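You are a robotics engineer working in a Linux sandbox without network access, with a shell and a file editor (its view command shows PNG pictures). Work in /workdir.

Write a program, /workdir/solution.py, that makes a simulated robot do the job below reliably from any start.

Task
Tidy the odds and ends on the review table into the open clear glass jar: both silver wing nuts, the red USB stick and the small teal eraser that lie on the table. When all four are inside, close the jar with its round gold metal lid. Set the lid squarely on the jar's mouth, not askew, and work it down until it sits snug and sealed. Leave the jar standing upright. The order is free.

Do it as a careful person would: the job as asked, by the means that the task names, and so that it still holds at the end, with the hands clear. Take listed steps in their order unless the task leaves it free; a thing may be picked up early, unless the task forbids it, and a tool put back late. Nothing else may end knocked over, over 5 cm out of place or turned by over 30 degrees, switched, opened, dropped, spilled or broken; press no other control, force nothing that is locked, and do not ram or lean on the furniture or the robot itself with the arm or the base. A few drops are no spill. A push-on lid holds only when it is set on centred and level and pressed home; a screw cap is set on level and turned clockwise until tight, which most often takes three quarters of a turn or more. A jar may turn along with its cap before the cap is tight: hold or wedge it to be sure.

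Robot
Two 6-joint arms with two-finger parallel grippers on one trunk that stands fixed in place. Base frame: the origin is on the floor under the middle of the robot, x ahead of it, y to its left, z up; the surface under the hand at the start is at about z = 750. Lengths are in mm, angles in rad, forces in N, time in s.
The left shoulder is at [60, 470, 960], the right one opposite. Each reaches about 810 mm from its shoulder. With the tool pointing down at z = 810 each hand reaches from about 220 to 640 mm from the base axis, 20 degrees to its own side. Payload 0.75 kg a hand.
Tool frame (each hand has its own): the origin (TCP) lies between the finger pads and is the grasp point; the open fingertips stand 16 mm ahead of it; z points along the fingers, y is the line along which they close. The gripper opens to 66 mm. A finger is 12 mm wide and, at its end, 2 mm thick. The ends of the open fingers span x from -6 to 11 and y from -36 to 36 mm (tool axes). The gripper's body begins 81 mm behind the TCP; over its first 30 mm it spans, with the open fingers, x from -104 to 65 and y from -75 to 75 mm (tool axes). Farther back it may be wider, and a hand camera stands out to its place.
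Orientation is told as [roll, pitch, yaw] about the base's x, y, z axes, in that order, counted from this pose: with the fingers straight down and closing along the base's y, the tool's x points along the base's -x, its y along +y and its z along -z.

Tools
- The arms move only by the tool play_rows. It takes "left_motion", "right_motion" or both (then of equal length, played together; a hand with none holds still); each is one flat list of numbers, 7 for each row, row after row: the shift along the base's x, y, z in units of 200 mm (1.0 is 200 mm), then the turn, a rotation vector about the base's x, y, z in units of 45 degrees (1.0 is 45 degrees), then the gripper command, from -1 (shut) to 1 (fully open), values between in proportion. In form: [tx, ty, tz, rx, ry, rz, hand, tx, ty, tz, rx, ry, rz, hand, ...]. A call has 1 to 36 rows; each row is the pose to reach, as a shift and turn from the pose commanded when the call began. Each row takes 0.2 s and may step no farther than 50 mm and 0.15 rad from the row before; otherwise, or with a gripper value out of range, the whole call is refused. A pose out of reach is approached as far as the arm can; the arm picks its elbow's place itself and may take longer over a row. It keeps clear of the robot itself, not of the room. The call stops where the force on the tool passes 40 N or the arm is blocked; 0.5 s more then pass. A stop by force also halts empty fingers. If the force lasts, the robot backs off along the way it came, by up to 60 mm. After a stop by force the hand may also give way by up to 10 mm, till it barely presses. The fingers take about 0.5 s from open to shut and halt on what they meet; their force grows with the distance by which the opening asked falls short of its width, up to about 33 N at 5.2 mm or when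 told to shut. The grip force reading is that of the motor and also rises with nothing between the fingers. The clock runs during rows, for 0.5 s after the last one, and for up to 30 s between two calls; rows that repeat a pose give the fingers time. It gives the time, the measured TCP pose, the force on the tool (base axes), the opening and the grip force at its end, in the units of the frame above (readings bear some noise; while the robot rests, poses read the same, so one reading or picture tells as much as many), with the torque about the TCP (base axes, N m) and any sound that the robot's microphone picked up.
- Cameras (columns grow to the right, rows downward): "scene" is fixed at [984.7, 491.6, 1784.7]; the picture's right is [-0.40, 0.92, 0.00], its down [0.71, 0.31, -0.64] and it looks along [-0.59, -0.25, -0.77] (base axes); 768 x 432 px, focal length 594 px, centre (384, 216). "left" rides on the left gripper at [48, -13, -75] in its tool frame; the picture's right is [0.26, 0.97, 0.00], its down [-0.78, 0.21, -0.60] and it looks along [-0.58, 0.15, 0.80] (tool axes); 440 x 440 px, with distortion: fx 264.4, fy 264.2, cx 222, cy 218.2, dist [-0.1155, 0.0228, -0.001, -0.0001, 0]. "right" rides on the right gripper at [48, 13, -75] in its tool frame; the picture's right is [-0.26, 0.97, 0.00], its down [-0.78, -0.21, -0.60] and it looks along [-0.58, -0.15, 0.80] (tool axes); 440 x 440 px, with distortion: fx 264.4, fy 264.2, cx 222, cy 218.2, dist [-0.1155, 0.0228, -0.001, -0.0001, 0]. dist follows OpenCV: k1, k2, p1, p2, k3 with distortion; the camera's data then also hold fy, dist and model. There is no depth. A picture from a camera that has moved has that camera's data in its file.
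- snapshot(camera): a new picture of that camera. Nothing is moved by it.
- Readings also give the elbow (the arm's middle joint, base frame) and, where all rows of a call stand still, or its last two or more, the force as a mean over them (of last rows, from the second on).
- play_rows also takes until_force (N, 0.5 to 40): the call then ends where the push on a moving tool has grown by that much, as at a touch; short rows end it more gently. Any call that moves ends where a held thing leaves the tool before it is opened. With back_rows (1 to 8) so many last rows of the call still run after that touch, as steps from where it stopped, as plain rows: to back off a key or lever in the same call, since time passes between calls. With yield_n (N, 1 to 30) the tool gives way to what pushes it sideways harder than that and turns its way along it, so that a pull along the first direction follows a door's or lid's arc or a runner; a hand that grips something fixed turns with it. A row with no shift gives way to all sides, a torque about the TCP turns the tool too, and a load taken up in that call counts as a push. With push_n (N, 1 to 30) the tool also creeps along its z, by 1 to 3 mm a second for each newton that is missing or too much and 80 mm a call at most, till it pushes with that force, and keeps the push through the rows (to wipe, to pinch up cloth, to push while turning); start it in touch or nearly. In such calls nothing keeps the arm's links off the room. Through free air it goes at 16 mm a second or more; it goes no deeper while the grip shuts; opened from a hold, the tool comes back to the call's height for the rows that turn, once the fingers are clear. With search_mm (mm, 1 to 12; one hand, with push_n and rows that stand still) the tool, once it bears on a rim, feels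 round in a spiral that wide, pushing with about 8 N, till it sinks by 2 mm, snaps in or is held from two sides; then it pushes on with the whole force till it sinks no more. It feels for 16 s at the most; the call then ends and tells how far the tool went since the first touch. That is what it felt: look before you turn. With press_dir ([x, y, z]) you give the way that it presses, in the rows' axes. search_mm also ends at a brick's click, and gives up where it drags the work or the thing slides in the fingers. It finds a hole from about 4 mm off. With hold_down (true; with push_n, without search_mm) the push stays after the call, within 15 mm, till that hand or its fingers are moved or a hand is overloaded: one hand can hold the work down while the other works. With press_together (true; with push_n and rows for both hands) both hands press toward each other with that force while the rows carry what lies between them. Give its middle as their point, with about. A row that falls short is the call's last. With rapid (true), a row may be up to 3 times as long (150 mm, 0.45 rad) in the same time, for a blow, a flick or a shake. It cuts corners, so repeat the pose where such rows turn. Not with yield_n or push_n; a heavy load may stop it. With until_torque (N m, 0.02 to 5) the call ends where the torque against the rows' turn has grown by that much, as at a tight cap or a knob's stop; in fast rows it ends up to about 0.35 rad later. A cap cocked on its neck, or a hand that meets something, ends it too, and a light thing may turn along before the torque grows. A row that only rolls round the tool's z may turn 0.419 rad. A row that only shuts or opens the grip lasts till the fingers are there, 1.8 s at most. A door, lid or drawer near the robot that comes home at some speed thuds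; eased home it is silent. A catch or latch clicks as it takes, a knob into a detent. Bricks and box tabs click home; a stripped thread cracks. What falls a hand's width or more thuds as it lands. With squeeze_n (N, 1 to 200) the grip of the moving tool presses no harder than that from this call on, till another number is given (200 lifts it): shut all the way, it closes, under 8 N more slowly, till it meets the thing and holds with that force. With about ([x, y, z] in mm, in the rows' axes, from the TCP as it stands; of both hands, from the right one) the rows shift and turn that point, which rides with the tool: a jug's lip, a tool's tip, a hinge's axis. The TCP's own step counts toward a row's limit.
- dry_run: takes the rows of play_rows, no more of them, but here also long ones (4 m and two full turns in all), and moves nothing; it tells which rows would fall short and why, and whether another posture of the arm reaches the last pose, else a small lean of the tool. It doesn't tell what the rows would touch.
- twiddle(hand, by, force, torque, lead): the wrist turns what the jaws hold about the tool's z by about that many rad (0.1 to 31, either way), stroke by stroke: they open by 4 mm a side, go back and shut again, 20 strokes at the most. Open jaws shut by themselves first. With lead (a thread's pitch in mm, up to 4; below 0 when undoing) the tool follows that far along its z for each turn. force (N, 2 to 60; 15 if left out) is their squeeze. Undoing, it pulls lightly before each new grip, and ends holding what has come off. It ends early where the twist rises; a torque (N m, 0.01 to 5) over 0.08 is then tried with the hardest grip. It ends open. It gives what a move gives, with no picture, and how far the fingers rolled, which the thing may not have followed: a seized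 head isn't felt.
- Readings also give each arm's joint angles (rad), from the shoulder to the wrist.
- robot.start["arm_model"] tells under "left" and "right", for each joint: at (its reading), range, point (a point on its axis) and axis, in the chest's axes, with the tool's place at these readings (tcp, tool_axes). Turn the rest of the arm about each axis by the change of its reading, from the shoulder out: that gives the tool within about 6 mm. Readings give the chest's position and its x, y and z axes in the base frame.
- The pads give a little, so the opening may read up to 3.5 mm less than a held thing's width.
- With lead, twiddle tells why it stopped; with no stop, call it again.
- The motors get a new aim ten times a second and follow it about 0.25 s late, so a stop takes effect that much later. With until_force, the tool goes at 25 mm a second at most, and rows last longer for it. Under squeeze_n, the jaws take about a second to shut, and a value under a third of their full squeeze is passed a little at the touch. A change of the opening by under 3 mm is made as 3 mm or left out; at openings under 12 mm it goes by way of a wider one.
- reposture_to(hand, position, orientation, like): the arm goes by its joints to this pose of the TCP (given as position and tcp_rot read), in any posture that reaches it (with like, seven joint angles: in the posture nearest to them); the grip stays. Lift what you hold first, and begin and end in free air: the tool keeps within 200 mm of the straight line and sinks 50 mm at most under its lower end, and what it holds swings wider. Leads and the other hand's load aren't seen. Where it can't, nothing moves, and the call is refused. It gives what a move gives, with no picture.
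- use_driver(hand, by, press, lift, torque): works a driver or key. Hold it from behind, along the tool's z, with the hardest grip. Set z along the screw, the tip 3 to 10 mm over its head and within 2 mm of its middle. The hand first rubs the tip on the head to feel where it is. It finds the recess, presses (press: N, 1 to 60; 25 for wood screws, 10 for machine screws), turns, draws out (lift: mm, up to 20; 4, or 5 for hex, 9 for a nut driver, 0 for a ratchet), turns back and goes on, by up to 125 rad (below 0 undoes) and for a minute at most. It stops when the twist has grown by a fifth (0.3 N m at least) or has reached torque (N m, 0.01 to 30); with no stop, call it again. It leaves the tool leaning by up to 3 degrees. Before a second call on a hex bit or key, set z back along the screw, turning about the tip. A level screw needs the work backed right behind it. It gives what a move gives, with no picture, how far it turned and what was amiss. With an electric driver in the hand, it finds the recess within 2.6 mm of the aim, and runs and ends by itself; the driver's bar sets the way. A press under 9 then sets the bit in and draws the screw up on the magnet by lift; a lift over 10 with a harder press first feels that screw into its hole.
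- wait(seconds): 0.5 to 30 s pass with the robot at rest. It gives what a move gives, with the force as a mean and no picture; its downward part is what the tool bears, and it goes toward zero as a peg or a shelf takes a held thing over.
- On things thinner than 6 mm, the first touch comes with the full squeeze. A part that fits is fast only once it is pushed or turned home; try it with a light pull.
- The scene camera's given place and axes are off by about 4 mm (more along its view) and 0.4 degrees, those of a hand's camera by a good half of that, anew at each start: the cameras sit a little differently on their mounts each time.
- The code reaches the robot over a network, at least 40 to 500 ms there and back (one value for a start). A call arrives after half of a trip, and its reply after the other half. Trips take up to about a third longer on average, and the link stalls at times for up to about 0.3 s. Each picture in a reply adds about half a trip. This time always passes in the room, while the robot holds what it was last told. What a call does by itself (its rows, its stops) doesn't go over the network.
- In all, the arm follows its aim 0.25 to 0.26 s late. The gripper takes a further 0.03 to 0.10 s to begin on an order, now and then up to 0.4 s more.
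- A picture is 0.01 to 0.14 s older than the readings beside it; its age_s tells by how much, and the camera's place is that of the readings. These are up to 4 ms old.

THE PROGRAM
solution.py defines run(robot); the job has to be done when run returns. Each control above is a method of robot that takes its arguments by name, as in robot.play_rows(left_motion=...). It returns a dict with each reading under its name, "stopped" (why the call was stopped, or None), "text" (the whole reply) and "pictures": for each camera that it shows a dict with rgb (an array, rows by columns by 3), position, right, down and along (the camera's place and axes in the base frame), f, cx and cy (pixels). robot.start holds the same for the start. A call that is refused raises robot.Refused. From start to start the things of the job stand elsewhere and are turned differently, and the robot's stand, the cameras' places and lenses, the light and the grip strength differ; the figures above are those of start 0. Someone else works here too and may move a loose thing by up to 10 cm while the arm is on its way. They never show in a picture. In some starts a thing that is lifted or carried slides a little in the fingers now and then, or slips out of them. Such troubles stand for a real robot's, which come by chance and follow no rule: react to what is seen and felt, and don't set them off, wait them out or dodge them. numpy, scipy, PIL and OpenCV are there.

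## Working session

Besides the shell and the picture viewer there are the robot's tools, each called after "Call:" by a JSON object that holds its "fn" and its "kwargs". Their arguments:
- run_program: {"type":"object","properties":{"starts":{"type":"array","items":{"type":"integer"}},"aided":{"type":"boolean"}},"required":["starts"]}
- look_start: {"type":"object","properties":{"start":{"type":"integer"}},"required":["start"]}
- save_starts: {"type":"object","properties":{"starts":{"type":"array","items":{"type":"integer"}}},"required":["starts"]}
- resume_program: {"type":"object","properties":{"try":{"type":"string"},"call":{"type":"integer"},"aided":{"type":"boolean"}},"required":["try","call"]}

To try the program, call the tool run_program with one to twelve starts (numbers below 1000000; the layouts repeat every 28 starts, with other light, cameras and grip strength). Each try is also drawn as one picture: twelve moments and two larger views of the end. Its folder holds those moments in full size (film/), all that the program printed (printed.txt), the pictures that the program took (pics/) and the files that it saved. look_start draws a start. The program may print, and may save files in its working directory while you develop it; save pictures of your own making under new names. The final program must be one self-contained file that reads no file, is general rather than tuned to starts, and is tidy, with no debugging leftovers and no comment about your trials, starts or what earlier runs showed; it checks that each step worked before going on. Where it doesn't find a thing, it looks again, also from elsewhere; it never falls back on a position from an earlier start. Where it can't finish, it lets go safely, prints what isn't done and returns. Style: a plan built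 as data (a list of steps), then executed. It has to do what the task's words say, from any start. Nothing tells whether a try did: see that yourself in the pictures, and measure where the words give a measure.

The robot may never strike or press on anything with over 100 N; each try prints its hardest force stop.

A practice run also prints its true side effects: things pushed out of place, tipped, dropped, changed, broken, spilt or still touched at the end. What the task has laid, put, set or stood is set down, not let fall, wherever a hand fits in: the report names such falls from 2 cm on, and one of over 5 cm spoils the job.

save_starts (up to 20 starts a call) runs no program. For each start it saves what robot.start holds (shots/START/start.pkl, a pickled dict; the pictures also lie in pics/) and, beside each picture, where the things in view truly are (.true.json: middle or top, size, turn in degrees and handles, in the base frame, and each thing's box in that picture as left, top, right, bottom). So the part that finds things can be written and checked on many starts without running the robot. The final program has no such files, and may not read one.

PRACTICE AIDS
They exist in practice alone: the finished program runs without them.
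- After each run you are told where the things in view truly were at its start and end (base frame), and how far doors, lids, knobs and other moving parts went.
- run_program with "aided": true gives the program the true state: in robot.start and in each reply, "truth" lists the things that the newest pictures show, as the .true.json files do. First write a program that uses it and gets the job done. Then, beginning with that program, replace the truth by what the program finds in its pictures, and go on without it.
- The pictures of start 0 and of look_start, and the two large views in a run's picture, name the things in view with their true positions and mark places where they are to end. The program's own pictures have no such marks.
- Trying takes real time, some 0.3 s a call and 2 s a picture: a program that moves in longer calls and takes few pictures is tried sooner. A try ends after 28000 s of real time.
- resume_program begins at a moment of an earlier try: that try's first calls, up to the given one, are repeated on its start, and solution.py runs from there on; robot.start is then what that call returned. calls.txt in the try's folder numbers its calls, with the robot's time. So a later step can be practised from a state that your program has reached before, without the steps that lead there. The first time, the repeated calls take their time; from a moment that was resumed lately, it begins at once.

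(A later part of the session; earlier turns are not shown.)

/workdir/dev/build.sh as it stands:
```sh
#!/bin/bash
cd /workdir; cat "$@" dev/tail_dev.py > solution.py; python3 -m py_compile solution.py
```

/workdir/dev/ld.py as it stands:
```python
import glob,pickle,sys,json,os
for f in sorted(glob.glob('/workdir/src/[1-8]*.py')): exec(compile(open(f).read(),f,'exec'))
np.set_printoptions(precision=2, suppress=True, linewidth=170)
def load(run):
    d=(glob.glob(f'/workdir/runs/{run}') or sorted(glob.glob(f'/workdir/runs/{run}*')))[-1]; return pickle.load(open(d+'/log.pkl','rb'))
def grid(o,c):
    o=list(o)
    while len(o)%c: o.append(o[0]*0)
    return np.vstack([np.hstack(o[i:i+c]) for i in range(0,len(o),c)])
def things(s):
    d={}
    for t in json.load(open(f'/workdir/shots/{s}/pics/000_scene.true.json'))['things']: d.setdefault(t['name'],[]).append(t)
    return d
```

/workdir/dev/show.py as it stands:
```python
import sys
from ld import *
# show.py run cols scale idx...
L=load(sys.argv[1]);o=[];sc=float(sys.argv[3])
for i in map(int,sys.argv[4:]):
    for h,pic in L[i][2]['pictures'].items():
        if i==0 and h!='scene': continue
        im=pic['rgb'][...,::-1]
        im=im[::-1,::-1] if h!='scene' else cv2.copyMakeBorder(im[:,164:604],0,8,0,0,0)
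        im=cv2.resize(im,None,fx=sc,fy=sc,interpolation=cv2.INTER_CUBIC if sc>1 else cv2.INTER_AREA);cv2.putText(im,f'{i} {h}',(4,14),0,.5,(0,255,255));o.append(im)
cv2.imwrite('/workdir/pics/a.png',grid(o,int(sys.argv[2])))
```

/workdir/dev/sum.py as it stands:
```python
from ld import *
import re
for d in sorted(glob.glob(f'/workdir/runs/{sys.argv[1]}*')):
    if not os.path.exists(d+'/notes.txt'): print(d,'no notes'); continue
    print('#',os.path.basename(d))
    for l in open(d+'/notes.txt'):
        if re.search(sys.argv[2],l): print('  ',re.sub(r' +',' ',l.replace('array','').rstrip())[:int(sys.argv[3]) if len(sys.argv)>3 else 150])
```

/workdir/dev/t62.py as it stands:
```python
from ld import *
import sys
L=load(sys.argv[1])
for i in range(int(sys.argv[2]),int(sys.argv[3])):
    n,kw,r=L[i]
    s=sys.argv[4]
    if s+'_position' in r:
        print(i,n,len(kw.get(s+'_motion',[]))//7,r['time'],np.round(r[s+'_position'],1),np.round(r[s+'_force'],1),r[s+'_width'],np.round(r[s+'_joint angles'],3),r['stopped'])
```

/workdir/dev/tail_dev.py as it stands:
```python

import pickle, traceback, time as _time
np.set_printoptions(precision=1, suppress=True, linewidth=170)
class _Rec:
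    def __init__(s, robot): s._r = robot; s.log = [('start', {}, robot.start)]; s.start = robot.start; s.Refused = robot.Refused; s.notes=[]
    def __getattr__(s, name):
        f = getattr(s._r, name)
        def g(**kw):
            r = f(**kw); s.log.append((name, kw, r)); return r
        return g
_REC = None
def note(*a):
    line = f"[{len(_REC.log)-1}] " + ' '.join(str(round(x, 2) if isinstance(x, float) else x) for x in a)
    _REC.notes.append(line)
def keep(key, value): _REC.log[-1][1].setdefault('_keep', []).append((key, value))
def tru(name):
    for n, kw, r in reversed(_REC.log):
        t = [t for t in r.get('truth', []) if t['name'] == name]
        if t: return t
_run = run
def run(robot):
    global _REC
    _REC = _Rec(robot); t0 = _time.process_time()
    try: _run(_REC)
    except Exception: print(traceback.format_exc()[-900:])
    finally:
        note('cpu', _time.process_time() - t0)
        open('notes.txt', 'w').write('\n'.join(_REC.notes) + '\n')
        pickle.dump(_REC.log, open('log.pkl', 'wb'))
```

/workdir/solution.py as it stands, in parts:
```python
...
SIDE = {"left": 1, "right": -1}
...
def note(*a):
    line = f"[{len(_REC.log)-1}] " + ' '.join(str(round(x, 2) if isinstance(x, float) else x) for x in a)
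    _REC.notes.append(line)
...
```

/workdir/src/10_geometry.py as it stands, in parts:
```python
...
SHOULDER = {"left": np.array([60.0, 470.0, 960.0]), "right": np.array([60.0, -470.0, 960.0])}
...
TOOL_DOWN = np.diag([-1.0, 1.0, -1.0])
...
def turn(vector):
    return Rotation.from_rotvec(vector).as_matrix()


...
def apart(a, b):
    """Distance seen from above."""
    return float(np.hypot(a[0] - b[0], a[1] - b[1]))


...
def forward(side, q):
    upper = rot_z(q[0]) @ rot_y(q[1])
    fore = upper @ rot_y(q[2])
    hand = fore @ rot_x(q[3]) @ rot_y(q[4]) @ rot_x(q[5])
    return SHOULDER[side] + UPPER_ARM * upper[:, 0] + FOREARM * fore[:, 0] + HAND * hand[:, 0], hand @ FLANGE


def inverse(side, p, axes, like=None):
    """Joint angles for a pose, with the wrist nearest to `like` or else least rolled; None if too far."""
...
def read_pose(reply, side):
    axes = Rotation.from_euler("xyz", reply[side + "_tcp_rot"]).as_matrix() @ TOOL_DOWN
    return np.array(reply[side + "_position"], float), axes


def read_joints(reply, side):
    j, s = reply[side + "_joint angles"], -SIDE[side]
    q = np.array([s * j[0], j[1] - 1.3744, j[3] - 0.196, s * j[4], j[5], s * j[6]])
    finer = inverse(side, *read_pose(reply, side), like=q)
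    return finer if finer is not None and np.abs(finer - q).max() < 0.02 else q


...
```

View /workdir/pics/a.png

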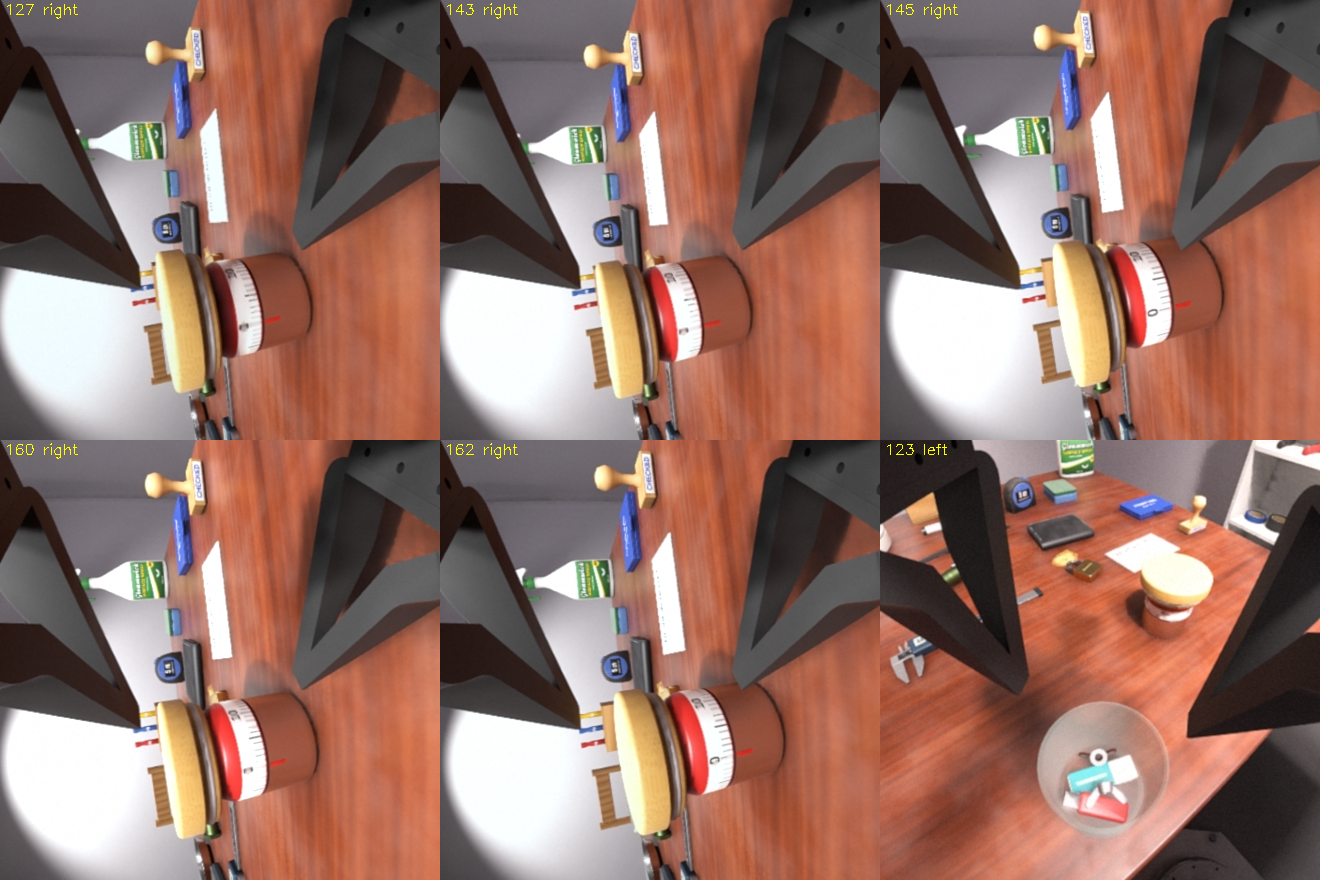

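```bash
cd /workdir/dev; cat mkresume.py; cat > t63.py <<'E'
from ld import *
for d in sorted(glob.glob('/workdir/runs/025*')+glob.glob('/workdir/runs/017*')):
    L=pickle.load(open(d+'/log.pkl','rb'))
    for n,kw,r in L:
        for k,v in kw.get('_keep',[]):
            if k=='cal':
                e,m,l=v
                print(os.path.basename(d),'R',np.degrees(e['right'][:6]),e['right'][6:9],'mount',np.array(m['right']).round(1).tolist())
E
python3 t63.py; python3 sum.py 02[345] 'lid in|lid grip' 120;  python3 sum.py 01[67] 'lid in|lid grip' 120
```

```text
# mkresume.py RUN CALL FIRSTSTEP [lidon] -> xr.py
from ld import *
from t41 import calib
L=load(sys.argv[1]); call=int(sys.argv[2]); cal,off=calib(L)
def last(name):
    for n,kw,r in reversed(L[:call+1]):
        t=[t for t in r.get('truth',[]) if t['name']==name]
        if t: return at_height(np.array(t[0]['centre'])+off,TABLE)
edge=None
for n,kw,r in L[1:]:
    if kw.get('camera')=='scene':
        v=View(r['pictures']['scene'],'scene'); cal.correct(v); edge=table_edge(v); break
lidon=len(sys.argv)>4
open('xr.py','w').write(f'''
def restore(self):
    c = self.calibration
    c.error = {{k: np.array(v) for k, v in { {k:v.tolist() for k,v in cal.error.items()} }.items()}}
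    c.mount_shifts = {{k: [np.array(x) for x in v] for k, v in { {k:[x.tolist() for x in v] for k,v in cal.mount_shifts.items()} }.items()}}
    c.landmarks = [np.array(x) for x in {[x.tolist() for x in cal.landmarks]}]
    keep('cal', (c.error, c.mount_shifts, c.landmarks))
    self.jar = Post(np.array({last('glass storage jar').tolist()}), JAR_RADIUS, RIM + {25 if lidon else 0})
    self.timer = Post(np.array({last('kitchen timer').tolist()}), {'TIMER_RADIUS, TIMER_TOP' if lidon else 'LID_RADIUS, TIMER_TOP + LID_HEIGHT'})
    self.edge = {edge}
    for arm in self.arms.values(): arm.opening = arm.width
PLAN[:] = [Step(1, 'restore', restore)] + PLAN[{sys.argv[3]}:]
''')
017_start53 R [ 0.22  0.13  0.33 -1.15 -0.08  0.41] [1.9  2.79 1.85] mount [[0.0, 4.1, -2.3], [0.0, 4.1, -2.1], [0.0, 4.1, -2.1], [0.0, 4.1, -2.1]]
017_start56 R [-0.26  0.07 -0.13  2.36  0.31  2.27] [-0.4  -1.89  0.42] mount [[-2.4, -2.6, 3.7], [-2.4, -2.6, 3.8], [-2.4, -2.5, 3.8], [-2.4, -2.5, 3.8]]
017_start59 R [ 0.02 -0.23  0.57  0.06  0.25 -0.91] [-0.82  0.48  2.22] mount [[-1.4, 0.6, 0.8], [-1.4, 0.6, 0.9], [-1.4, 0.6, 0.9], [-1.4, 0.6, 0.9]]
017_start60 R [ 0.98  0.25  0.16 -3.85 -1.91  1.23] [-4.23  5.68  0.44] mount [[-0.3, -0.8, 1.3], [-0.3, -0.8, 1.4], [-0.3, -0.8, 1.3], [-0.3, -0.8, 1.3]]
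025_start100 R [-0.    0.09  0.25 -0.83  0.54 -1.84] [4.24 2.33 1.15] mount [[-1.7, -1.4, 1.7], [-1.7, -1.4, 1.9], [-1.7, -1.4, 2.0], [-1.7, -1.4, 1.8]]
025_start101 R [-0.53 -0.08  0.29  0.88 -1.21 -1.5 ] [ 0.27 -3.01  0.38] mount [[5.1, 2.2, -2.6], [5.1, 2.2, -2.6], [5.1, 2.2, -2.5], [5.1, 2.2, -2.4]]
025_start102 R [ 0.4   0.02  0.44 -2.71 -0.25 -0.48] [-2.17  0.91  0.83] mount [[0.5, -1.7, 1.7], [0.5, -1.7, 1.8], [0.5, -1.7, 1.7], [0.5, -1.7, 1.7]]
025_start103 R [-0.11 -0.07 -0.21  0.03 -2.36  3.85] [-1.07 -0.09 -0.28] mount [[1.3, -2.4, 0.1], [1.3, -2.4, 0.1], [1.3, -2.4, 0.2], [1.3, -2.4, 0.2]]
025_start104 R [ 0.88 -0.01  0.37 -1.97 -3.12 -2.99] [-7.81 -1.34  1.45] mount [[1.6, -2.4, -1.0], [1.5, -2.3, -0.8], [1.6, -2.4, -0.9], [1.5, -2.4, -0.9]]
025_start105 R [-0.55 -0.08  0.62  0.9  -0.11 -3.99] [3.49 0.25 1.44] mount [[2.5, 1.6, -4.7], [2.5, 1.7, -4.5], [2.5, 1.6, -4.5], [2.4, 1.6, -4.4]]
# 023_start16
   [42] lid in [-0.6 -0.9 -0.4] 45.1 [100. 95.8 84.6 116.6 77.9 108. ]
   [43] lid grip [ 0.6 -0.6 -1. ] 24.2
   [60] == square the lid in the jar's mouth
# 023_start17
   [40] lid in [-1.2 -0.6 -2.2] 45.0 [ 84.6 94.2 100. 84.6 108. 100. ]
   [41] lid grip [-1.2 0.7 -2.6] 24.7
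   [54] == square the lid in the jar's mouth
# 023_start35
   [44] lid in [ 0.5 1. -0.9] 44.8 [71.6 80.9 91.2 77.4 99.4 92. ]
   [45] lid grip [ 1.1 0.6 -1.4] 24.7
   [57] == square the lid in the jar's mouth
# 023_start36
   [72] lid in [-0.7 -0.4 -0.3] 45.0 [100. 81.7 112.1 108. 99.4 100. ]
   [73] lid grip [ 0.1 0. -0.7] 24.3
   [87] == square the lid in the jar's mouth
   [136] == square the lid in the jar's mouth
# 023_start38
   [43] lid in [-0.9 -0.6 -0.9] 45.0 [ 84.6 82.5 108. 91.4 91.4 99.4]
   [44] lid grip [-0.9 0.1 -0.9] 24.5
   [56] == square the lid in the jar's mouth
# 024_start14
# 024_start19
# 024_start27
# 024_start32
# 024_start8
# 025_start100
   [162] lid in [-2.2 -0.5 -0.7] 45.0 [ 95.2 90.8 103.2 84.1 70.7 106.6]
   [163] lid grip [-1. 0.5 -1.1] 24.3
   [183] == square the lid in the jar's mouth
# 025_start101
   [131] lid in [ -2.4 -1.9 -10.4] 44.8 [114.9 118.9 99.7 133.9 116.3 133.1]
   [132] lid grip [ 0.9 0.7 -1.5] 15.9
   [148] lid in [-2.6 -2.7 -3.6] 44.8 [123.4 105.6 114. 140. 114.8 133.1]
   [149] lid grip [-0.7 -1.2 -0. ] 14.9
   [168] lid in [ 0.4 0.3 -1.4] 44.8 [123.4 98.5 133. 140. 140. 133.1]
   [169] lid grip [ 1.8 0.6 -0.3] 14.6
# 025_start102
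   [147] lid in [-0.1 0.2 -1.4] 45.0 [107.3 140. 71.7 103.8 85.5 98.1]
   [148] lid grip [ 0. 0.6 -1.6] 24.6
   [160] == square the lid in the jar's mouth
# 025_start103
   [136] lid in [-0.3 -1.2 -1.4] 44.9 [ 85.9 92.4 81.3 96.4 98.7 117.4]
   [137] lid grip [ 0.5 -1.2 -2.9] 24.5
   [153] == square the lid in the jar's mouth
# 025_start104
   [149] lid in [-0.7 -0.6 -1.4] 44.8 [123.4 97.2 106.3 124.4 78.2 99.8]
   [150] lid grip [-0.3 0.5 -1.7] 24.3
   [166] == square the lid in the jar's mouth
# 025_start105
   [142] lid in [-1.3 -0.7 -2.9] 44.9 [121. 101.4 91.1 105.9 68.8 118.5]
   [143] lid grip [-0.8 -0.7 -3.6] 24.6
   [159] == square the lid in the jar's mouth
# 016_start51
   [133] lid in [ 0.9 -0. 0.3] 45.1 [108.3 112.6 90. 88.5 96.8 112.9]
   [134] lid grip [1.4 0.3 1. ] 24.2
   [173] == square the lid in the jar's mouth
# 016_start52
   [139] lid in [-2.2 -0.7 0.1] 44.7 [108.5 73.8 86.4 97.5 63.6 98. ]
   [140] lid grip [-1.7 -0.3 0.9] 24.1
   [159] == square the lid in the jar's mouth
# 016_start53
# 016_start54
   [126] lid in [0.1 1.8 0.2] 45.1 [69.7 74. 73.8 71.2 65. 70.8]
   [127] lid grip [0.6 1.9 1. ] 24.1
   [161] == square the lid in the jar's mouth
# 016_start55
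   [138] lid in [ 0.5 -0.4 -1.4] 44.6 [113.3 101.4 80.1 75.9 105.3 124.4]
   [139] lid grip [ 0.8 0. -1.4] 24.5
   [151] == square the lid in the jar's mouth
# 016_start56
# 016_start57
   [161] lid in [ 2.8 -2.2 -1.1] 44.8 [105.9 91.5 91. 105.3 116.4 124.4]
   [162] lid grip [ 3.7 -1.6 -1.4] 24.3
   [178] == square the lid in the jar's mouth
# 016_start58
   [137] lid in [-1. 0.9 -2.2] 44.9 [104.8 99.4 100.9 119.6 93.3 140. ]
   [138] lid grip [-0.7 1.5 -2.4] 24.6
   [155] == square the lid in the jar's mouth
# 017_start53
   [138] lid in [-1.3 -0.5 -2.2] 44.8 [124.1 96.2 73.2 140. 76.4 107.3]
   [139] lid grip [-0.2 -0. -2.4] 24.5
   [157] == square the lid in the jar's mouth
# 017_start56
   [131] lid in [-1.8 -1.3 -1.6] 45.0 [87.3 88.6 91.9 65.5 85.8 79.4]
   [132] lid grip [-1.4 0.1 -2. ] 24.5
   [156] == square the lid in the jar's mouth
# 017_start59
   [153] lid in [-1.5 -3.1 -4.1] 44.8 [107.3 94.8 81.4 123.6 98.1 106.6]
   [154] lid grip [-1. -2.7 -4. ] 24.4
   [174] == square the lid in the jar's mouth
   [180] == square the lid in the jar's mouth
   [184] == square the lid in the jar's mouth
   [188] == square the lid in the jar's mouth
   [192] == square the lid in the jar's mouth
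# 017_start60
   [143] lid in [-0.6 -0.4 -0.8] 45.1 [101.9 83.3 106.7 105.8 96.8 123.6]
   [144] lid grip [-0.3 -0.4 -1.6] 24.5
   [155] == square the lid in the jar's mouth
```

```bash
cd /workdir/dev; cat > mkreplay.py <<'E'
# mkreplay.py RUN FROM TO SIDE split... -> /workdir/solution.py (replays calls with pictures in between)
from ld import *
L=load(sys.argv[1]); a,b,s=int(sys.argv[2]),int(sys.argv[3]),sys.argv[4]
calls=[(n,{k:v for k,v in kw.items() if k!='_keep'}) for n,kw,r in L[a+1:b+1]]
open('xp.py','w').write(f'''
CALLS={calls!r}
def run(robot):
    for n,kw in CALLS:
        r=getattr(robot,n)(**kw)
        if n!='snapshot':
            r=robot.snapshot(camera={s!r})
        note(n,[(t['name'],np.round(t['centre'],1)) for t in r.get('truth',[]) if t['name'] in ('lid','kitchen timer','dial')])
''')
E
python3 mkreplay.py 025_start101 127 134 right; cd ..; dev/build.sh src/[1-8]*.py dev/xp.py; sed -n 126,136p runs/025_start101/calls.txt | cut -c1-150
```

```text
126 294.2 s play_rows
127 294.6 s snapshot
128 296.5 s play_rows
129 297.8 s play_rows
130 299.1 s play_rows
131 301.2 s play_rows
132 303.2 s play_rows
133 305.7 s play_rows
134 308.6 s play_rows
135 310.9 s play_rows
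136 314.3 s reposture_to
```

Call:
{"fn": "resume_program", "kwargs": {"try": "025_start101", "call": 127, "aided": true}}

```text
start 101: the program ran to its end; ended at 312 s after 14 calls; force stops 0; side effects: none; picture: runs/026_start101/film.png
truly, at the start (base frame, mm): wing nut middle [470.0, 80.0, 760.0], turned -52.0 degrees; glass storage jar middle [353.0, 83.0, 797.0], turned 68.0 degrees; wing nut middle [440.0, 323.0, 760.0], turned -160.0 degrees; usb stick middle [357.0, 393.0, 754.0], turned 25.0 degrees; eraser middle [543.0, -336.0, 756.0], turned 121.0 degrees; lid middle [470.0, -120.0, 825.0], turned -90.0 degrees; dial middle [470.0, -120.0, 798.0], turned to 0.0 degrees (shut 0.0, open 355.0); kitchen timer middle [470.0, -120.0, 767.0], turned -90.0 degrees; padlock middle [640.0, -100.0, 757.0], turned -70.0 degrees; index card middle [625.0, -230.0, 751.0], turned -87.0 degrees
truly, at the end (base frame, mm): wing nut middle [343.0, 86.0, 773.0], turned 62.0 degrees; glass storage jar middle [353.0, 83.0, 797.0], turned 68.0 degrees; wing nut middle [377.0, 68.0, 764.0], turned 60.0 degrees; usb stick middle [342.0, 98.0, 769.0], turned 42.0 degrees; eraser middle [358.0, 77.0, 761.0], turned -109.0 degrees; lid middle [474.0, -117.0, 825.0], turned -90.0 degrees; dial middle [471.0, -119.0, 798.0], turned to 0.0 degrees (shut 0.0, open 355.0); kitchen timer middle [471.0, -119.0, 767.0], turned -90.0 degrees; index card middle [625.0, -230.0, 751.0], turned -87.0 degrees; padlock middle [640.0, -100.0, 757.0], turned -70.0 degrees; rubber stamp middle [630.0, -380.0, 785.0], turned -90.0 degrees; digital calliper middle [624.0, 99.0, 754.0], turned -90.0 degrees; wallet middle [775.0, -140.0, 759.0], turned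 -98.0 degrees; ink pad lid middle [758.0, -370.0, 763.0], turned to -0.0 degrees (shut 0.0, open 150.0); calliper slider middle [633.0, 156.0, 757.0], slid to 12.0 (shut 0.0, open 145.0); ink pad middle [760.0, -370.0, 755.0], turned -90.0 degrees
truly, parts that move: dial turns from 0 (shut) to 355 (open) degrees: 0 at the start, 0 to 0 on the way, 0 at the end; calliper slider slides from 0 (shut) to 145 (open) mm: 12 at the start, 12 to 12 on the way, 12 at the end; ink pad lid turns from 0 (shut) to 150 (open) degrees: -0 at the start, -0 to -0 on the way, -0 at the end; tare button slides from 0 (shut) to 2 (open) mm: -0 at the start, -0 to -0 on the way, -0 at the end; scale power button slides from 0 (shut) to 2 (open) mm: -0 at the start, -0 to -0 on the way, -0 at the end; small carton lid turns from 0 (shut) to 150 (open) degrees: -0 at the start, -0 to -0 on the way, -0 at the end
```

```bash
cd /workdir/dev; cat ../runs/026_start101/notes.txt; python3 t62.py 026_start101 0 15 right; python3 show.py 026_start101 3 1 2 6 8 10 12 14
```

```text
[2] play_rows [('lid', array([ 470., -120.,  825.])), ('dial', array([ 470., -120.,  798.])), ('kitchen timer', array([ 470., -120.,  767.]))]
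[4] play_rows [('lid', array([ 470., -120.,  825.])), ('dial', array([ 470., -120.,  798.])), ('kitchen timer', array([ 470., -120.,  767.]))]
[6] play_rows [('lid', array([ 470., -120.,  825.])), ('dial', array([ 470., -120.,  798.])), ('kitchen timer', array([ 470., -120.,  767.]))]
[8] play_rows [('lid', array([ 470., -120.,  825.])), ('dial', array([ 470., -120.,  798.])), ('kitchen timer', array([ 470., -120.,  767.]))]
[10] play_rows [('lid', array([ 472., -118.,  828.])), ('dial', array([ 470., -120.,  798.])), ('kitchen timer', array([ 470., -120.,  767.]))]
[12] play_rows [('lid', array([ 474., -117.,  825.])), ('dial', array([ 471., -119.,  798.])), ('kitchen timer', array([ 471., -119.,  767.]))]
[14] play_rows [('lid', array([ 474., -117.,  825.])), ('dial', array([ 471., -119.,  798.])), ('kitchen timer', array([ 471., -119.,  767.]))]
[14] cpu 0.09
0 start 0 294.6 [ 398.9 -173.7  813.2] [-4.2 -4.1 11. ] 65.9 [ 0.71  0.7   0.    2.39 -0.03 -1.34  1.6 ] None
1 play_rows 3 296.3 [ 422.5 -159.5  829.5] [-3.8 -4.4 -9.5] 44.8 [ 0.71  0.68  0.    2.31 -0.   -1.28  1.6 ] None
3 play_rows 2 298.1 [ 421.7 -158.8  829.3] [  5.2   6.4 -13.6] 44.8 [ 0.7   0.68  0.    2.31 -0.02 -1.28  1.6 ] None
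5 play_rows 2 299.9 [ 421.5 -159.2  828.8] [  2.2   3.5 -10.5] 44.8 [ 0.7   0.68  0.    2.31 -0.02 -1.27  1.6 ] None
7 play_rows 6 302.6 [ 436.9 -145.5  816.6] [-8.7 -5.7  8.4] 44.8 [ 0.7   0.72  0.    2.23 -0.02 -1.2   1.6 ] None
9 play_rows 5 305.2 [ 438.5 -144.   821. ] [-6.1 -4.4  7.9] 25.4 [ 0.7   0.72  0.    2.22 -0.02 -1.2   1.6 ] None
11 play_rows 3 308.2 [ 438.9 -143.5  821.8] [-1.   0.1 -1. ] 45.4 [ 0.7   0.71  0.    2.22 -0.02 -1.2   1.6 ] None
13 play_rows 10 311.6 [ 408.9 -169.1  833.9] [  6.9   4.8 -13.7] 45.4 [ 0.7   0.66  0.    2.37 -0.02 -1.32  1.6 ] None
```

View /workdir/pics/a.png

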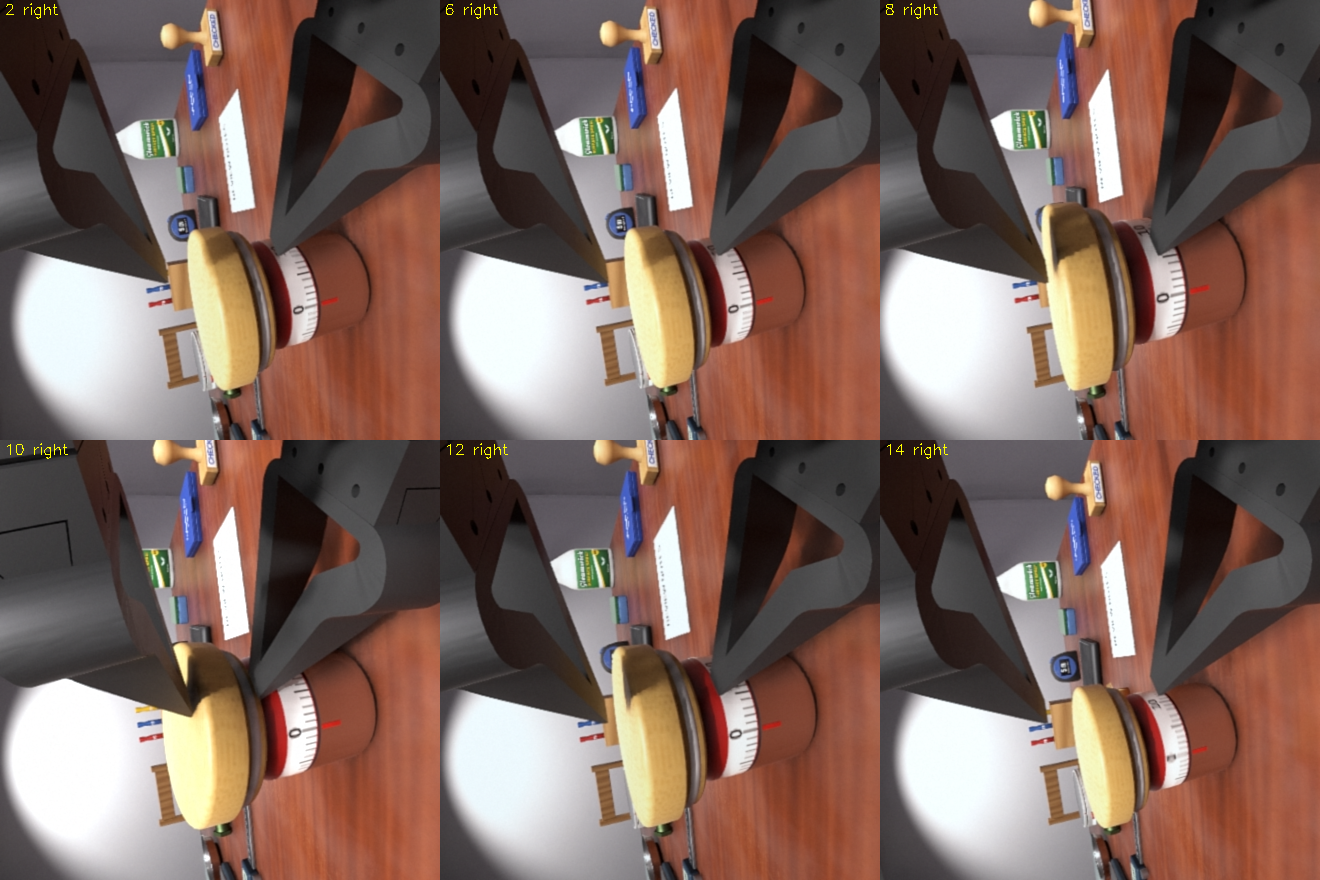

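```bash
cd /workdir/dev; cat > t64.py <<'E'
from ld import *
# true lead per call from accumulated commands
def leads(L,s):
    p,ax=read_pose(L[0][2],s); out=[]; qprev=read_joints(L[0][2],s); qc=qprev
    for i,(n,kw,r) in enumerate(L[1:],1):
        if n=='reposture_to' and kw['hand']==s:
            p=np.array(kw['position']); ax=Rotation.from_euler('xyz',kw['orientation']).as_matrix()@TOOL_DOWN
        elif n=='play_rows' and s+'_motion' in kw:
            row=np.array(kw[s+'_motion']).reshape(-1,7)[-1]
            p=p+row[:3]*200; ax=turn(row[3:6]*np.pi/4)@ax
        else: continue
        q=read_joints(r,s); c=inverse(s,p,ax,like=q)
        if c is not None: out.append((i,q,q-qprev,c-q))
        qprev=q
    return out
if __name__=='__main__':
    L=load(sys.argv[1])
    for i,q,dq,l in leads(L,sys.argv[2]):
        print(i,np.round(q[[1,2,4]],2),np.round(np.degrees(dq[:3]),2),np.round(np.degrees(l),2))
E
python3 t64.py 025_start101 right
```

```text
2 [-1.82  1.99  1.4 ] [-52.74 -44.01  54.71] [ 0.48 -0.31  1.23 -0.98 -1.52  0.79]
5 [-1.05  1.51  0.98] [ 66.9   44.3  -27.64] [-0.18  0.21  0.68 -1.13 -2.73  0.99]
6 [-0.93  1.44  0.86] [11.52  6.92 -3.89] [-0.33 -0.    0.11 -0.1  -2.24  0.12]
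8 [-0.81  0.84  1.47] [-45.33   6.64 -34.46] [-0.14 -0.93  1.98 -0.33 -3.45  0.13]
10 [-1.26  1.78  0.6 ] [ -7.83 -26.09  54.01] [ 0.15 -1.7   1.97  2.99 -3.51 -2.83]
12 [-1.5   2.12  0.5 ] [ 31.64 -13.57  19.14] [ 0.72 -0.07  0.72 -5.19  0.65  5.85]
14 [-0.82  1.    1.19] [ 19.07  39.12 -64.25] [-0.18  0.6  -0.89  0.97 -0.39 -0.38]
16 [-0.73  1.07  1.15] [-65.91   4.84   4.22] [-0.26  0.01  1.96  3.12 -1.48 -2.72]
18 [-1.8   1.95  1.47] [ -7.26 -60.82  50.36] [ 0.68 -0.19  0.92 -1.16 -0.7   0.66]
34 [-0.77  1.11  1.27] [ 12.97  58.98 -48.18] [ 0.6   0.95 -1.29 -0.98  0.23  0.68]
36 [-0.68  1.13  1.16] [1.1 4.7 1.3] [-0.14  1.51 -1.22  0.42  0.61 -0.17]
39 [-0.84  1.43  1.  ] [ 1.65 -9.07 17.31] [-0.24 -0.82 -1.01  1.1   0.35 -1.23]
42 [-0.84  1.43  1.  ] [-0.45 -0.12  0.1 ] [-0.46 -0.75 -1.82  0.81  0.34 -0.62]
43 [-0.79  1.45  0.92] [-0.02  3.14  0.87] [-0.19  1.54 -1.06  0.39  0.41 -0.2 ]
44 [-0.79  1.45  0.92] [ 0.04  0.28 -0.02] [-0.19  1.65 -1.85  0.38  0.89 -0.58]
45 [-0.73  1.45  0.87] [0.1  2.97 0.27] [-0.29  1.65 -1.18  0.74  0.57 -0.92]
46 [-0.73  1.45  0.87] [0.   0.04 0.02] [-0.29  1.61 -1.19  0.77  0.52 -0.94]
47 [-0.84  1.43  1.01] [ 0.15 -5.89 -1.46] [-0.33 -0.96 -1.62  0.84  0.59 -1.12]
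48 [-0.69  0.81  1.15] [ 43.5    8.15 -35.67] [ 0.35  0.44 -0.59 -1.15 -0.18  0.6 ]
50 [-0.63  0.84  0.95] [0.75 3.91 1.71] [ 0.56  0.85 -0.73 -1.7  -0.16  1.61]
51 [-0.61  0.84  0.92] [0.33 0.86 0.12] [ 0.45  1.06 -1.59 -1.51 -0.03  1.58]
52 [-0.56  0.88  0.83] [-0.01  3.07  2.16] [ 0.2   0.68 -0.2  -1.49 -0.38  1.58]
53 [-0.56  0.87  0.84] [-0.01  0.07 -0.1 ] [ 0.21  0.61 -0.11 -1.47 -0.64  1.52]
54 [-0.61  0.81  0.95] [-0.01 -3.04 -3.62] [ 0.12 -2.08 -1.25 -1.16  0.24  0.69]
55 [-1.84  1.96  1.44] [-59.92 -70.43  66.  ] [ 0.31 -0.24  0.86 -0.9  -0.65  0.87]
125 [-1.36  2.22 -0.7 ] [37.96 27.44 15.01] [ 0.01 -0.04  0.12 -0.57 -0.46  0.54]
126 [-0.67  2.19 -1.34] [ 0.14 39.46 -1.76] [ 0.08  0.65 -0.83  0.31 -0.99  0.04]
128 [-0.69  2.12 -1.28] [-0.06 -1.1  -4.48] [-0.17 -2.04 -0.95  0.31  0.08 -0.13]
129 [-0.69  2.11 -1.28] [-0.04 -0.01 -0.07] [-0.2  -2.13 -0.11  0.09  0.43 -0.15]
130 [-0.69  2.12 -1.27] [-0.14 -0.07  0.08] [-0.08 -2.12  0.01  0.27  0.45 -0.2 ]
131 [-0.65  2.03 -1.2 ] [ 0.07  2.19 -4.83] [ 0.13 -0.5  -0.65  0.44  0.63 -0.33]
132 [-0.66  2.02 -1.21] [-0.08 -0.69 -0.43] [ 0.2   0.19 -0.22  0.58  0.95 -0.2 ]
133 [-0.67  2.02 -1.21] [-0.01 -0.07 -0.05] [ 0.21  0.25 -0.18  0.59  0.84 -0.2 ]
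134 [-0.72  2.18 -1.32] [ 0.38 -2.95  8.79] [-0.12 -2.37  0.36 -0.33 -0.17  0.13]
135 [-1.33  2.2  -0.72] [ -0.28 -34.88   1.13] [ 0.06 -2.43  0.4  -0.1   0.44 -0.02]
136 [-1.79  2.02  1.4 ] [-39.08 -26.78 -10.21] [-0.09 -1.3  -0.8  -0.07  0.23 -0.25]
137 [-1.82  2.    1.4 ] [-0.37 -1.65 -1.24] [ 0.05 -1.32 -0.75 -0.08  0.07  0.18]
141 [-1.36  2.22 -0.7 ] [39.31 26.65 12.75] [ 0.13  0.03  0.17 -0.06 -0.63  0.49]
142 [-0.66  2.19 -1.35] [ 0.59 40.05 -1.7 ] [-0.12 -0.13 -0.88 -0.41  0.04  0.01]
144 [-0.68  2.14 -1.3 ] [-0.32 -1.17 -3.07] [-0.22 -0.15 -0.54 -0.03 -0.32 -0.1 ]
146 [-0.68  2.07 -1.24] [-0.18 -0.13 -3.66] [-0.32 -2.54 -0.08 -0.04 -0.32 -0.27]
147 [-0.68  2.08 -1.25] [-0.   -0.14  0.53] [-0.05 -2.66  0.69 -0.33 -0.49 -0.29]
148 [-0.66  2.01 -1.19] [-0.15  1.37 -4.4 ] [ 0.16 -0.49 -0.52  0.07  0.57 -0.17]
149 [-0.66  2.   -1.19] [-0.01 -0.26 -0.34] [ 0.16 -0.23 -0.18  0.08  0.48 -0.3 ]
150 [-0.66  2.   -1.19] [ 0.01 -0.01 -0.04] [ 0.16 -0.22 -0.14  0.07  0.55 -0.3 ]
151 [-0.71  2.15 -1.28] [ 0.04 -2.74  8.57] [ 0.32 -2.13  0.37  0.53 -0.57 -0.  ]
152 [-1.32  2.17 -0.7 ] [ -0.14 -34.74   1.53] [ 0.09 -1.72 -0.01  0.38 -0.07 -0.41]
153 [-1.79  2.02  1.4 ] [-38.63 -27.31  -8.98] [-0.23 -1.21 -0.77  0.06  0.17 -0.13]
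154 [-1.82  2.    1.4 ] [-0.86 -1.45 -0.98] [ 0.24 -1.31 -0.98 -0.06  0.18  0.3 ]
158 [-1.33  2.18 -0.69] [39.62 28.02 10.52] [ 0.11  0.02  0.18  0.06 -0.63  0.17]
159 [-0.65  2.15 -1.32] [ 0.14 38.8  -2.05] [ 0.3  -0.33 -0.49  0.41 -0.05 -0.13]
161 [-0.68  2.12 -1.27] [ 0.37 -1.69 -1.7 ] [-0.07  0.16 -1.18 -0.4  -0.28 -0.18]
163 [-0.67  2.04 -1.21] [-0.19  0.64 -4.62] [-0.23 -0.11 -0.7  -0.12  0.03 -0.23]
164 [-0.68  2.04 -1.2 ] [-0.34 -0.4   0.09] [-0.05 -2.26  0.45  0.39 -0.38 -0.29]
165 [-0.68  2.05 -1.21] [ 0.09 -0.15  0.62] [ 0.16 -2.11  0.28  0.13 -0.81 -0.2 ]
166 [-0.68  2.05 -1.22] [0.06 0.09 0.03] [ 0.2  -0.06 -0.69 -0.04 -0.29  0.03]
167 [-0.68  2.05 -1.22] [ 0.12  0.22 -0.22] [ 0.12 -0.22 -0.65 -0.06  0.21  0.14]
168 [-0.66  1.96 -1.14] [-0.24  1.18 -5.26] [ 0.06 -0.15 -0.53  0.38  0.03  0.05]
169 [-0.66  1.95 -1.14] [ 0.02  0.01 -0.24] [ 0.04 -0.15 -0.29  0.09  0.02 -0.16]
170 [-0.66  1.95 -1.15] [ 0.01 -0.06 -0.  ] [ 0.03 -0.1  -0.29  0.07  0.31 -0.16]
171 [-0.7   2.12 -1.26] [ 0.2  -2.25  9.39] [ 0.14 -2.27  0.41  0.26 -0.47 -0.31]
172 [-1.3   2.15 -0.69] [ -0.57 -34.44   1.86] [ 0.41 -1.8  -0.25  1.21  0.38 -0.79]
173 [-1.8   2.02  1.4 ] [-38.46 -28.59  -7.4 ] [-0.19 -1.15 -0.81  0.05  0.15 -0.38]
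174 [-1.82  2.    1.4 ] [-0.66 -1.29 -1.12] [ 0.11 -1.32 -1.    0.05  0.19  0.38]
```

```bash
cd /workdir/dev; python3 show.py 025_start100 3 1 97 100 103 106 128 125; python3 t62.py 025_start100 96 108 left
```

```text
96 play_rows 18 246.7 [381.6 119.9 870.5] [-11.2  13.6   1. ] 65.6 [ 0.81  0.55  0.    1.42  0.06  1.22 -0.09] None
98 play_rows 22 252.9 [408.8 116.9 819.2] [-23.5  14.9   2.1] 33.6 [ 0.6   0.95  0.    0.98  0.48  1.62 -2.36] None
101 play_rows 29 261.8 [413.5 120.1 832.9] [ 21.7 -15.8  -3.8] 33.6 [0.65 0.75 0.   1.22 0.33 1.34 0.62] None
104 play_rows 32 271.5 [411.7 118.  816.5] [-15.3  10.6   2.3] 33.6 [ 0.61  0.99  0.    0.91  0.46  1.67 -2.62] None
107 play_rows 35 281.8 [414.2 116.  831.2] [ 19.3 -13.2  -4.3] 33.6 [0.67 0.79 0.   1.15 0.3  1.4  0.91] None
```

View /workdir/pics/a.png

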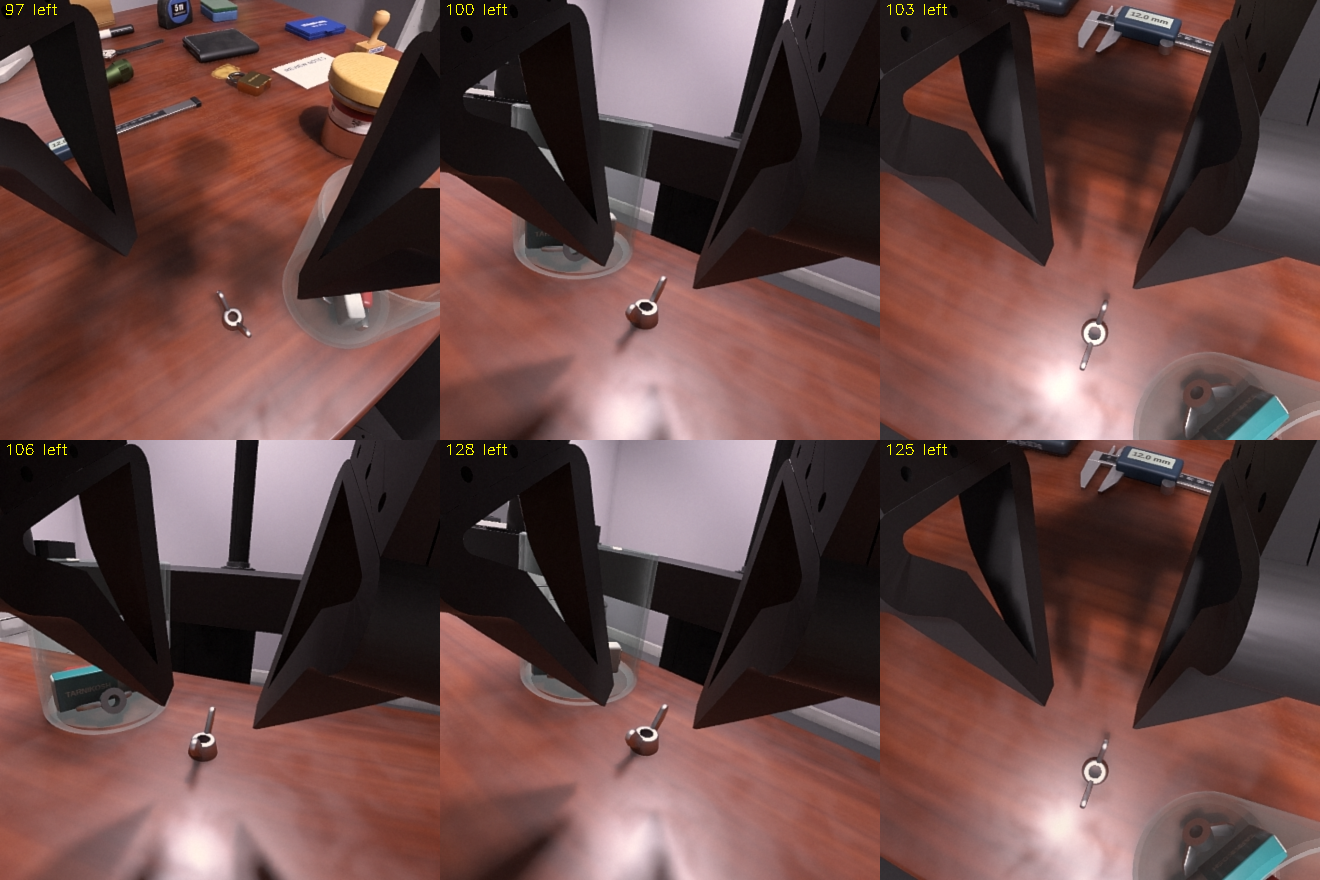

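```bash
cd /workdir/dev; cat > t65.py <<'E'
from ld import *
from t64 import leads
rows=[]
for k,d in enumerate(sorted(glob.glob('/workdir/runs/01[2-7]*')+glob.glob('/workdir/runs/02[3-5]*'))):
    try: L=pickle.load(open(d+'/log.pkl','rb'))
    except Exception: continue
    for si,s in enumerate(SIDE):
        o=leads(L,s)
        for a,b in zip(o,o[1:]):
            if L[b[0]][0]!='play_rows' or L[a[0]][0]!='play_rows' or L[b[0]][2]['stopped'] or L[a[0]][2]['stopped']: continue
            if np.abs(b[2]).max()>0.2 or np.abs(a[2]).max()>0.2: continue
            if a[2][1]*b[2][1]<0 and min(abs(a[2][1]),abs(b[2][1]))>0.001:
                sw=np.degrees(b[3][1]-a[3][1])*np.sign(b[2][1])/2
                q=b[1]; p,ax=forward(s,q)
                rows.append((2*k+si,sw,np.cos(q[1]),np.cos(q[1]+q[2]),apart(p,SHOULDER[s])/500,q[4],np.sign(b[2][1])))
R=np.array(rows); pickle.dump(R,open('/tmp/R.pkl','wb')); print(len(R))
ids=np.unique(R[:,0]); ix=np.searchsorted(ids,R[:,0])
def fit(cols):
    X=np.c_[np.ones(len(R)),R[:,cols]]
    def res(x): return np.r_[(X@x[:X.shape[1]])*(1+x[X.shape[1]:][ix])-R[:,1], x[X.shape[1]:]*0.3]
    f=least_squares(res,np.r_[1,np.zeros(X.shape[1]-1+len(ids))],loss='cauchy',f_scale=0.15)
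    r=f.fun[:len(R)]; up=R[:,5]<0
    print(cols,f.x[:X.shape[1]],'mad',np.median(abs(r)).round(3),'wrist-up n',up.sum(),'median res',np.median(r[up]).round(2),'mad',np.median(abs(r[up])).round(2),'spread',f.x[X.shape[1]:].std().round(2))
for c in ([2],[2,3],[4],[2,4],[2,3,4]): fit(c)
E
python3 t65.py
```

```text
527
[2] [0.66 0.65] mad 0.084 wrist-up n 199 median res 0.02 mad 0.08 spread 0.14
[2, 3] [0.43 0.61 0.4 ] mad 0.067 wrist-up n 199 median res -0.0 mad 0.06 spread 0.17
[4] [0.56 0.57] mad 0.078 wrist-up n 199 median res 0.02 mad 0.06 spread 0.14
[2, 4] [0.46 0.28 0.46] mad 0.075 wrist-up n 199 median res 0.02 mad 0.06 spread 0.14
[2, 3, 4] [ 0.44  0.63  0.41 -0.03] mad 0.066 wrist-up n 199 median res -0.0 mad 0.06 spread 0.17
```

```bash
cd /workdir/dev; sed -e 's/a\[2\]\[1\]/a[2][2]/g; s/b\[2\]\[1\]/b[2][2]/g; s/b\[3\]\[1\]/b[3][2]/; s/a\[3\]\[1\]/a[3][2]/' -e 's/for c in .*/for c in ([],[3],[2,3]): fit(c)/' t65.py > t66.py; python3 t66.py
```

```text
724
[] [0.31] mad 0.108 wrist-up n 135 median res -0.01 mad 0.05 spread 0.25
[3] [ 0.36 -0.08] mad 0.107 wrist-up n 135 median res -0.01 mad 0.05 spread 0.23
[2, 3] [ 0.52 -0.25 -0.06] mad 0.11 wrist-up n 135 median res -0.01 mad 0.05 spread 0.22
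```

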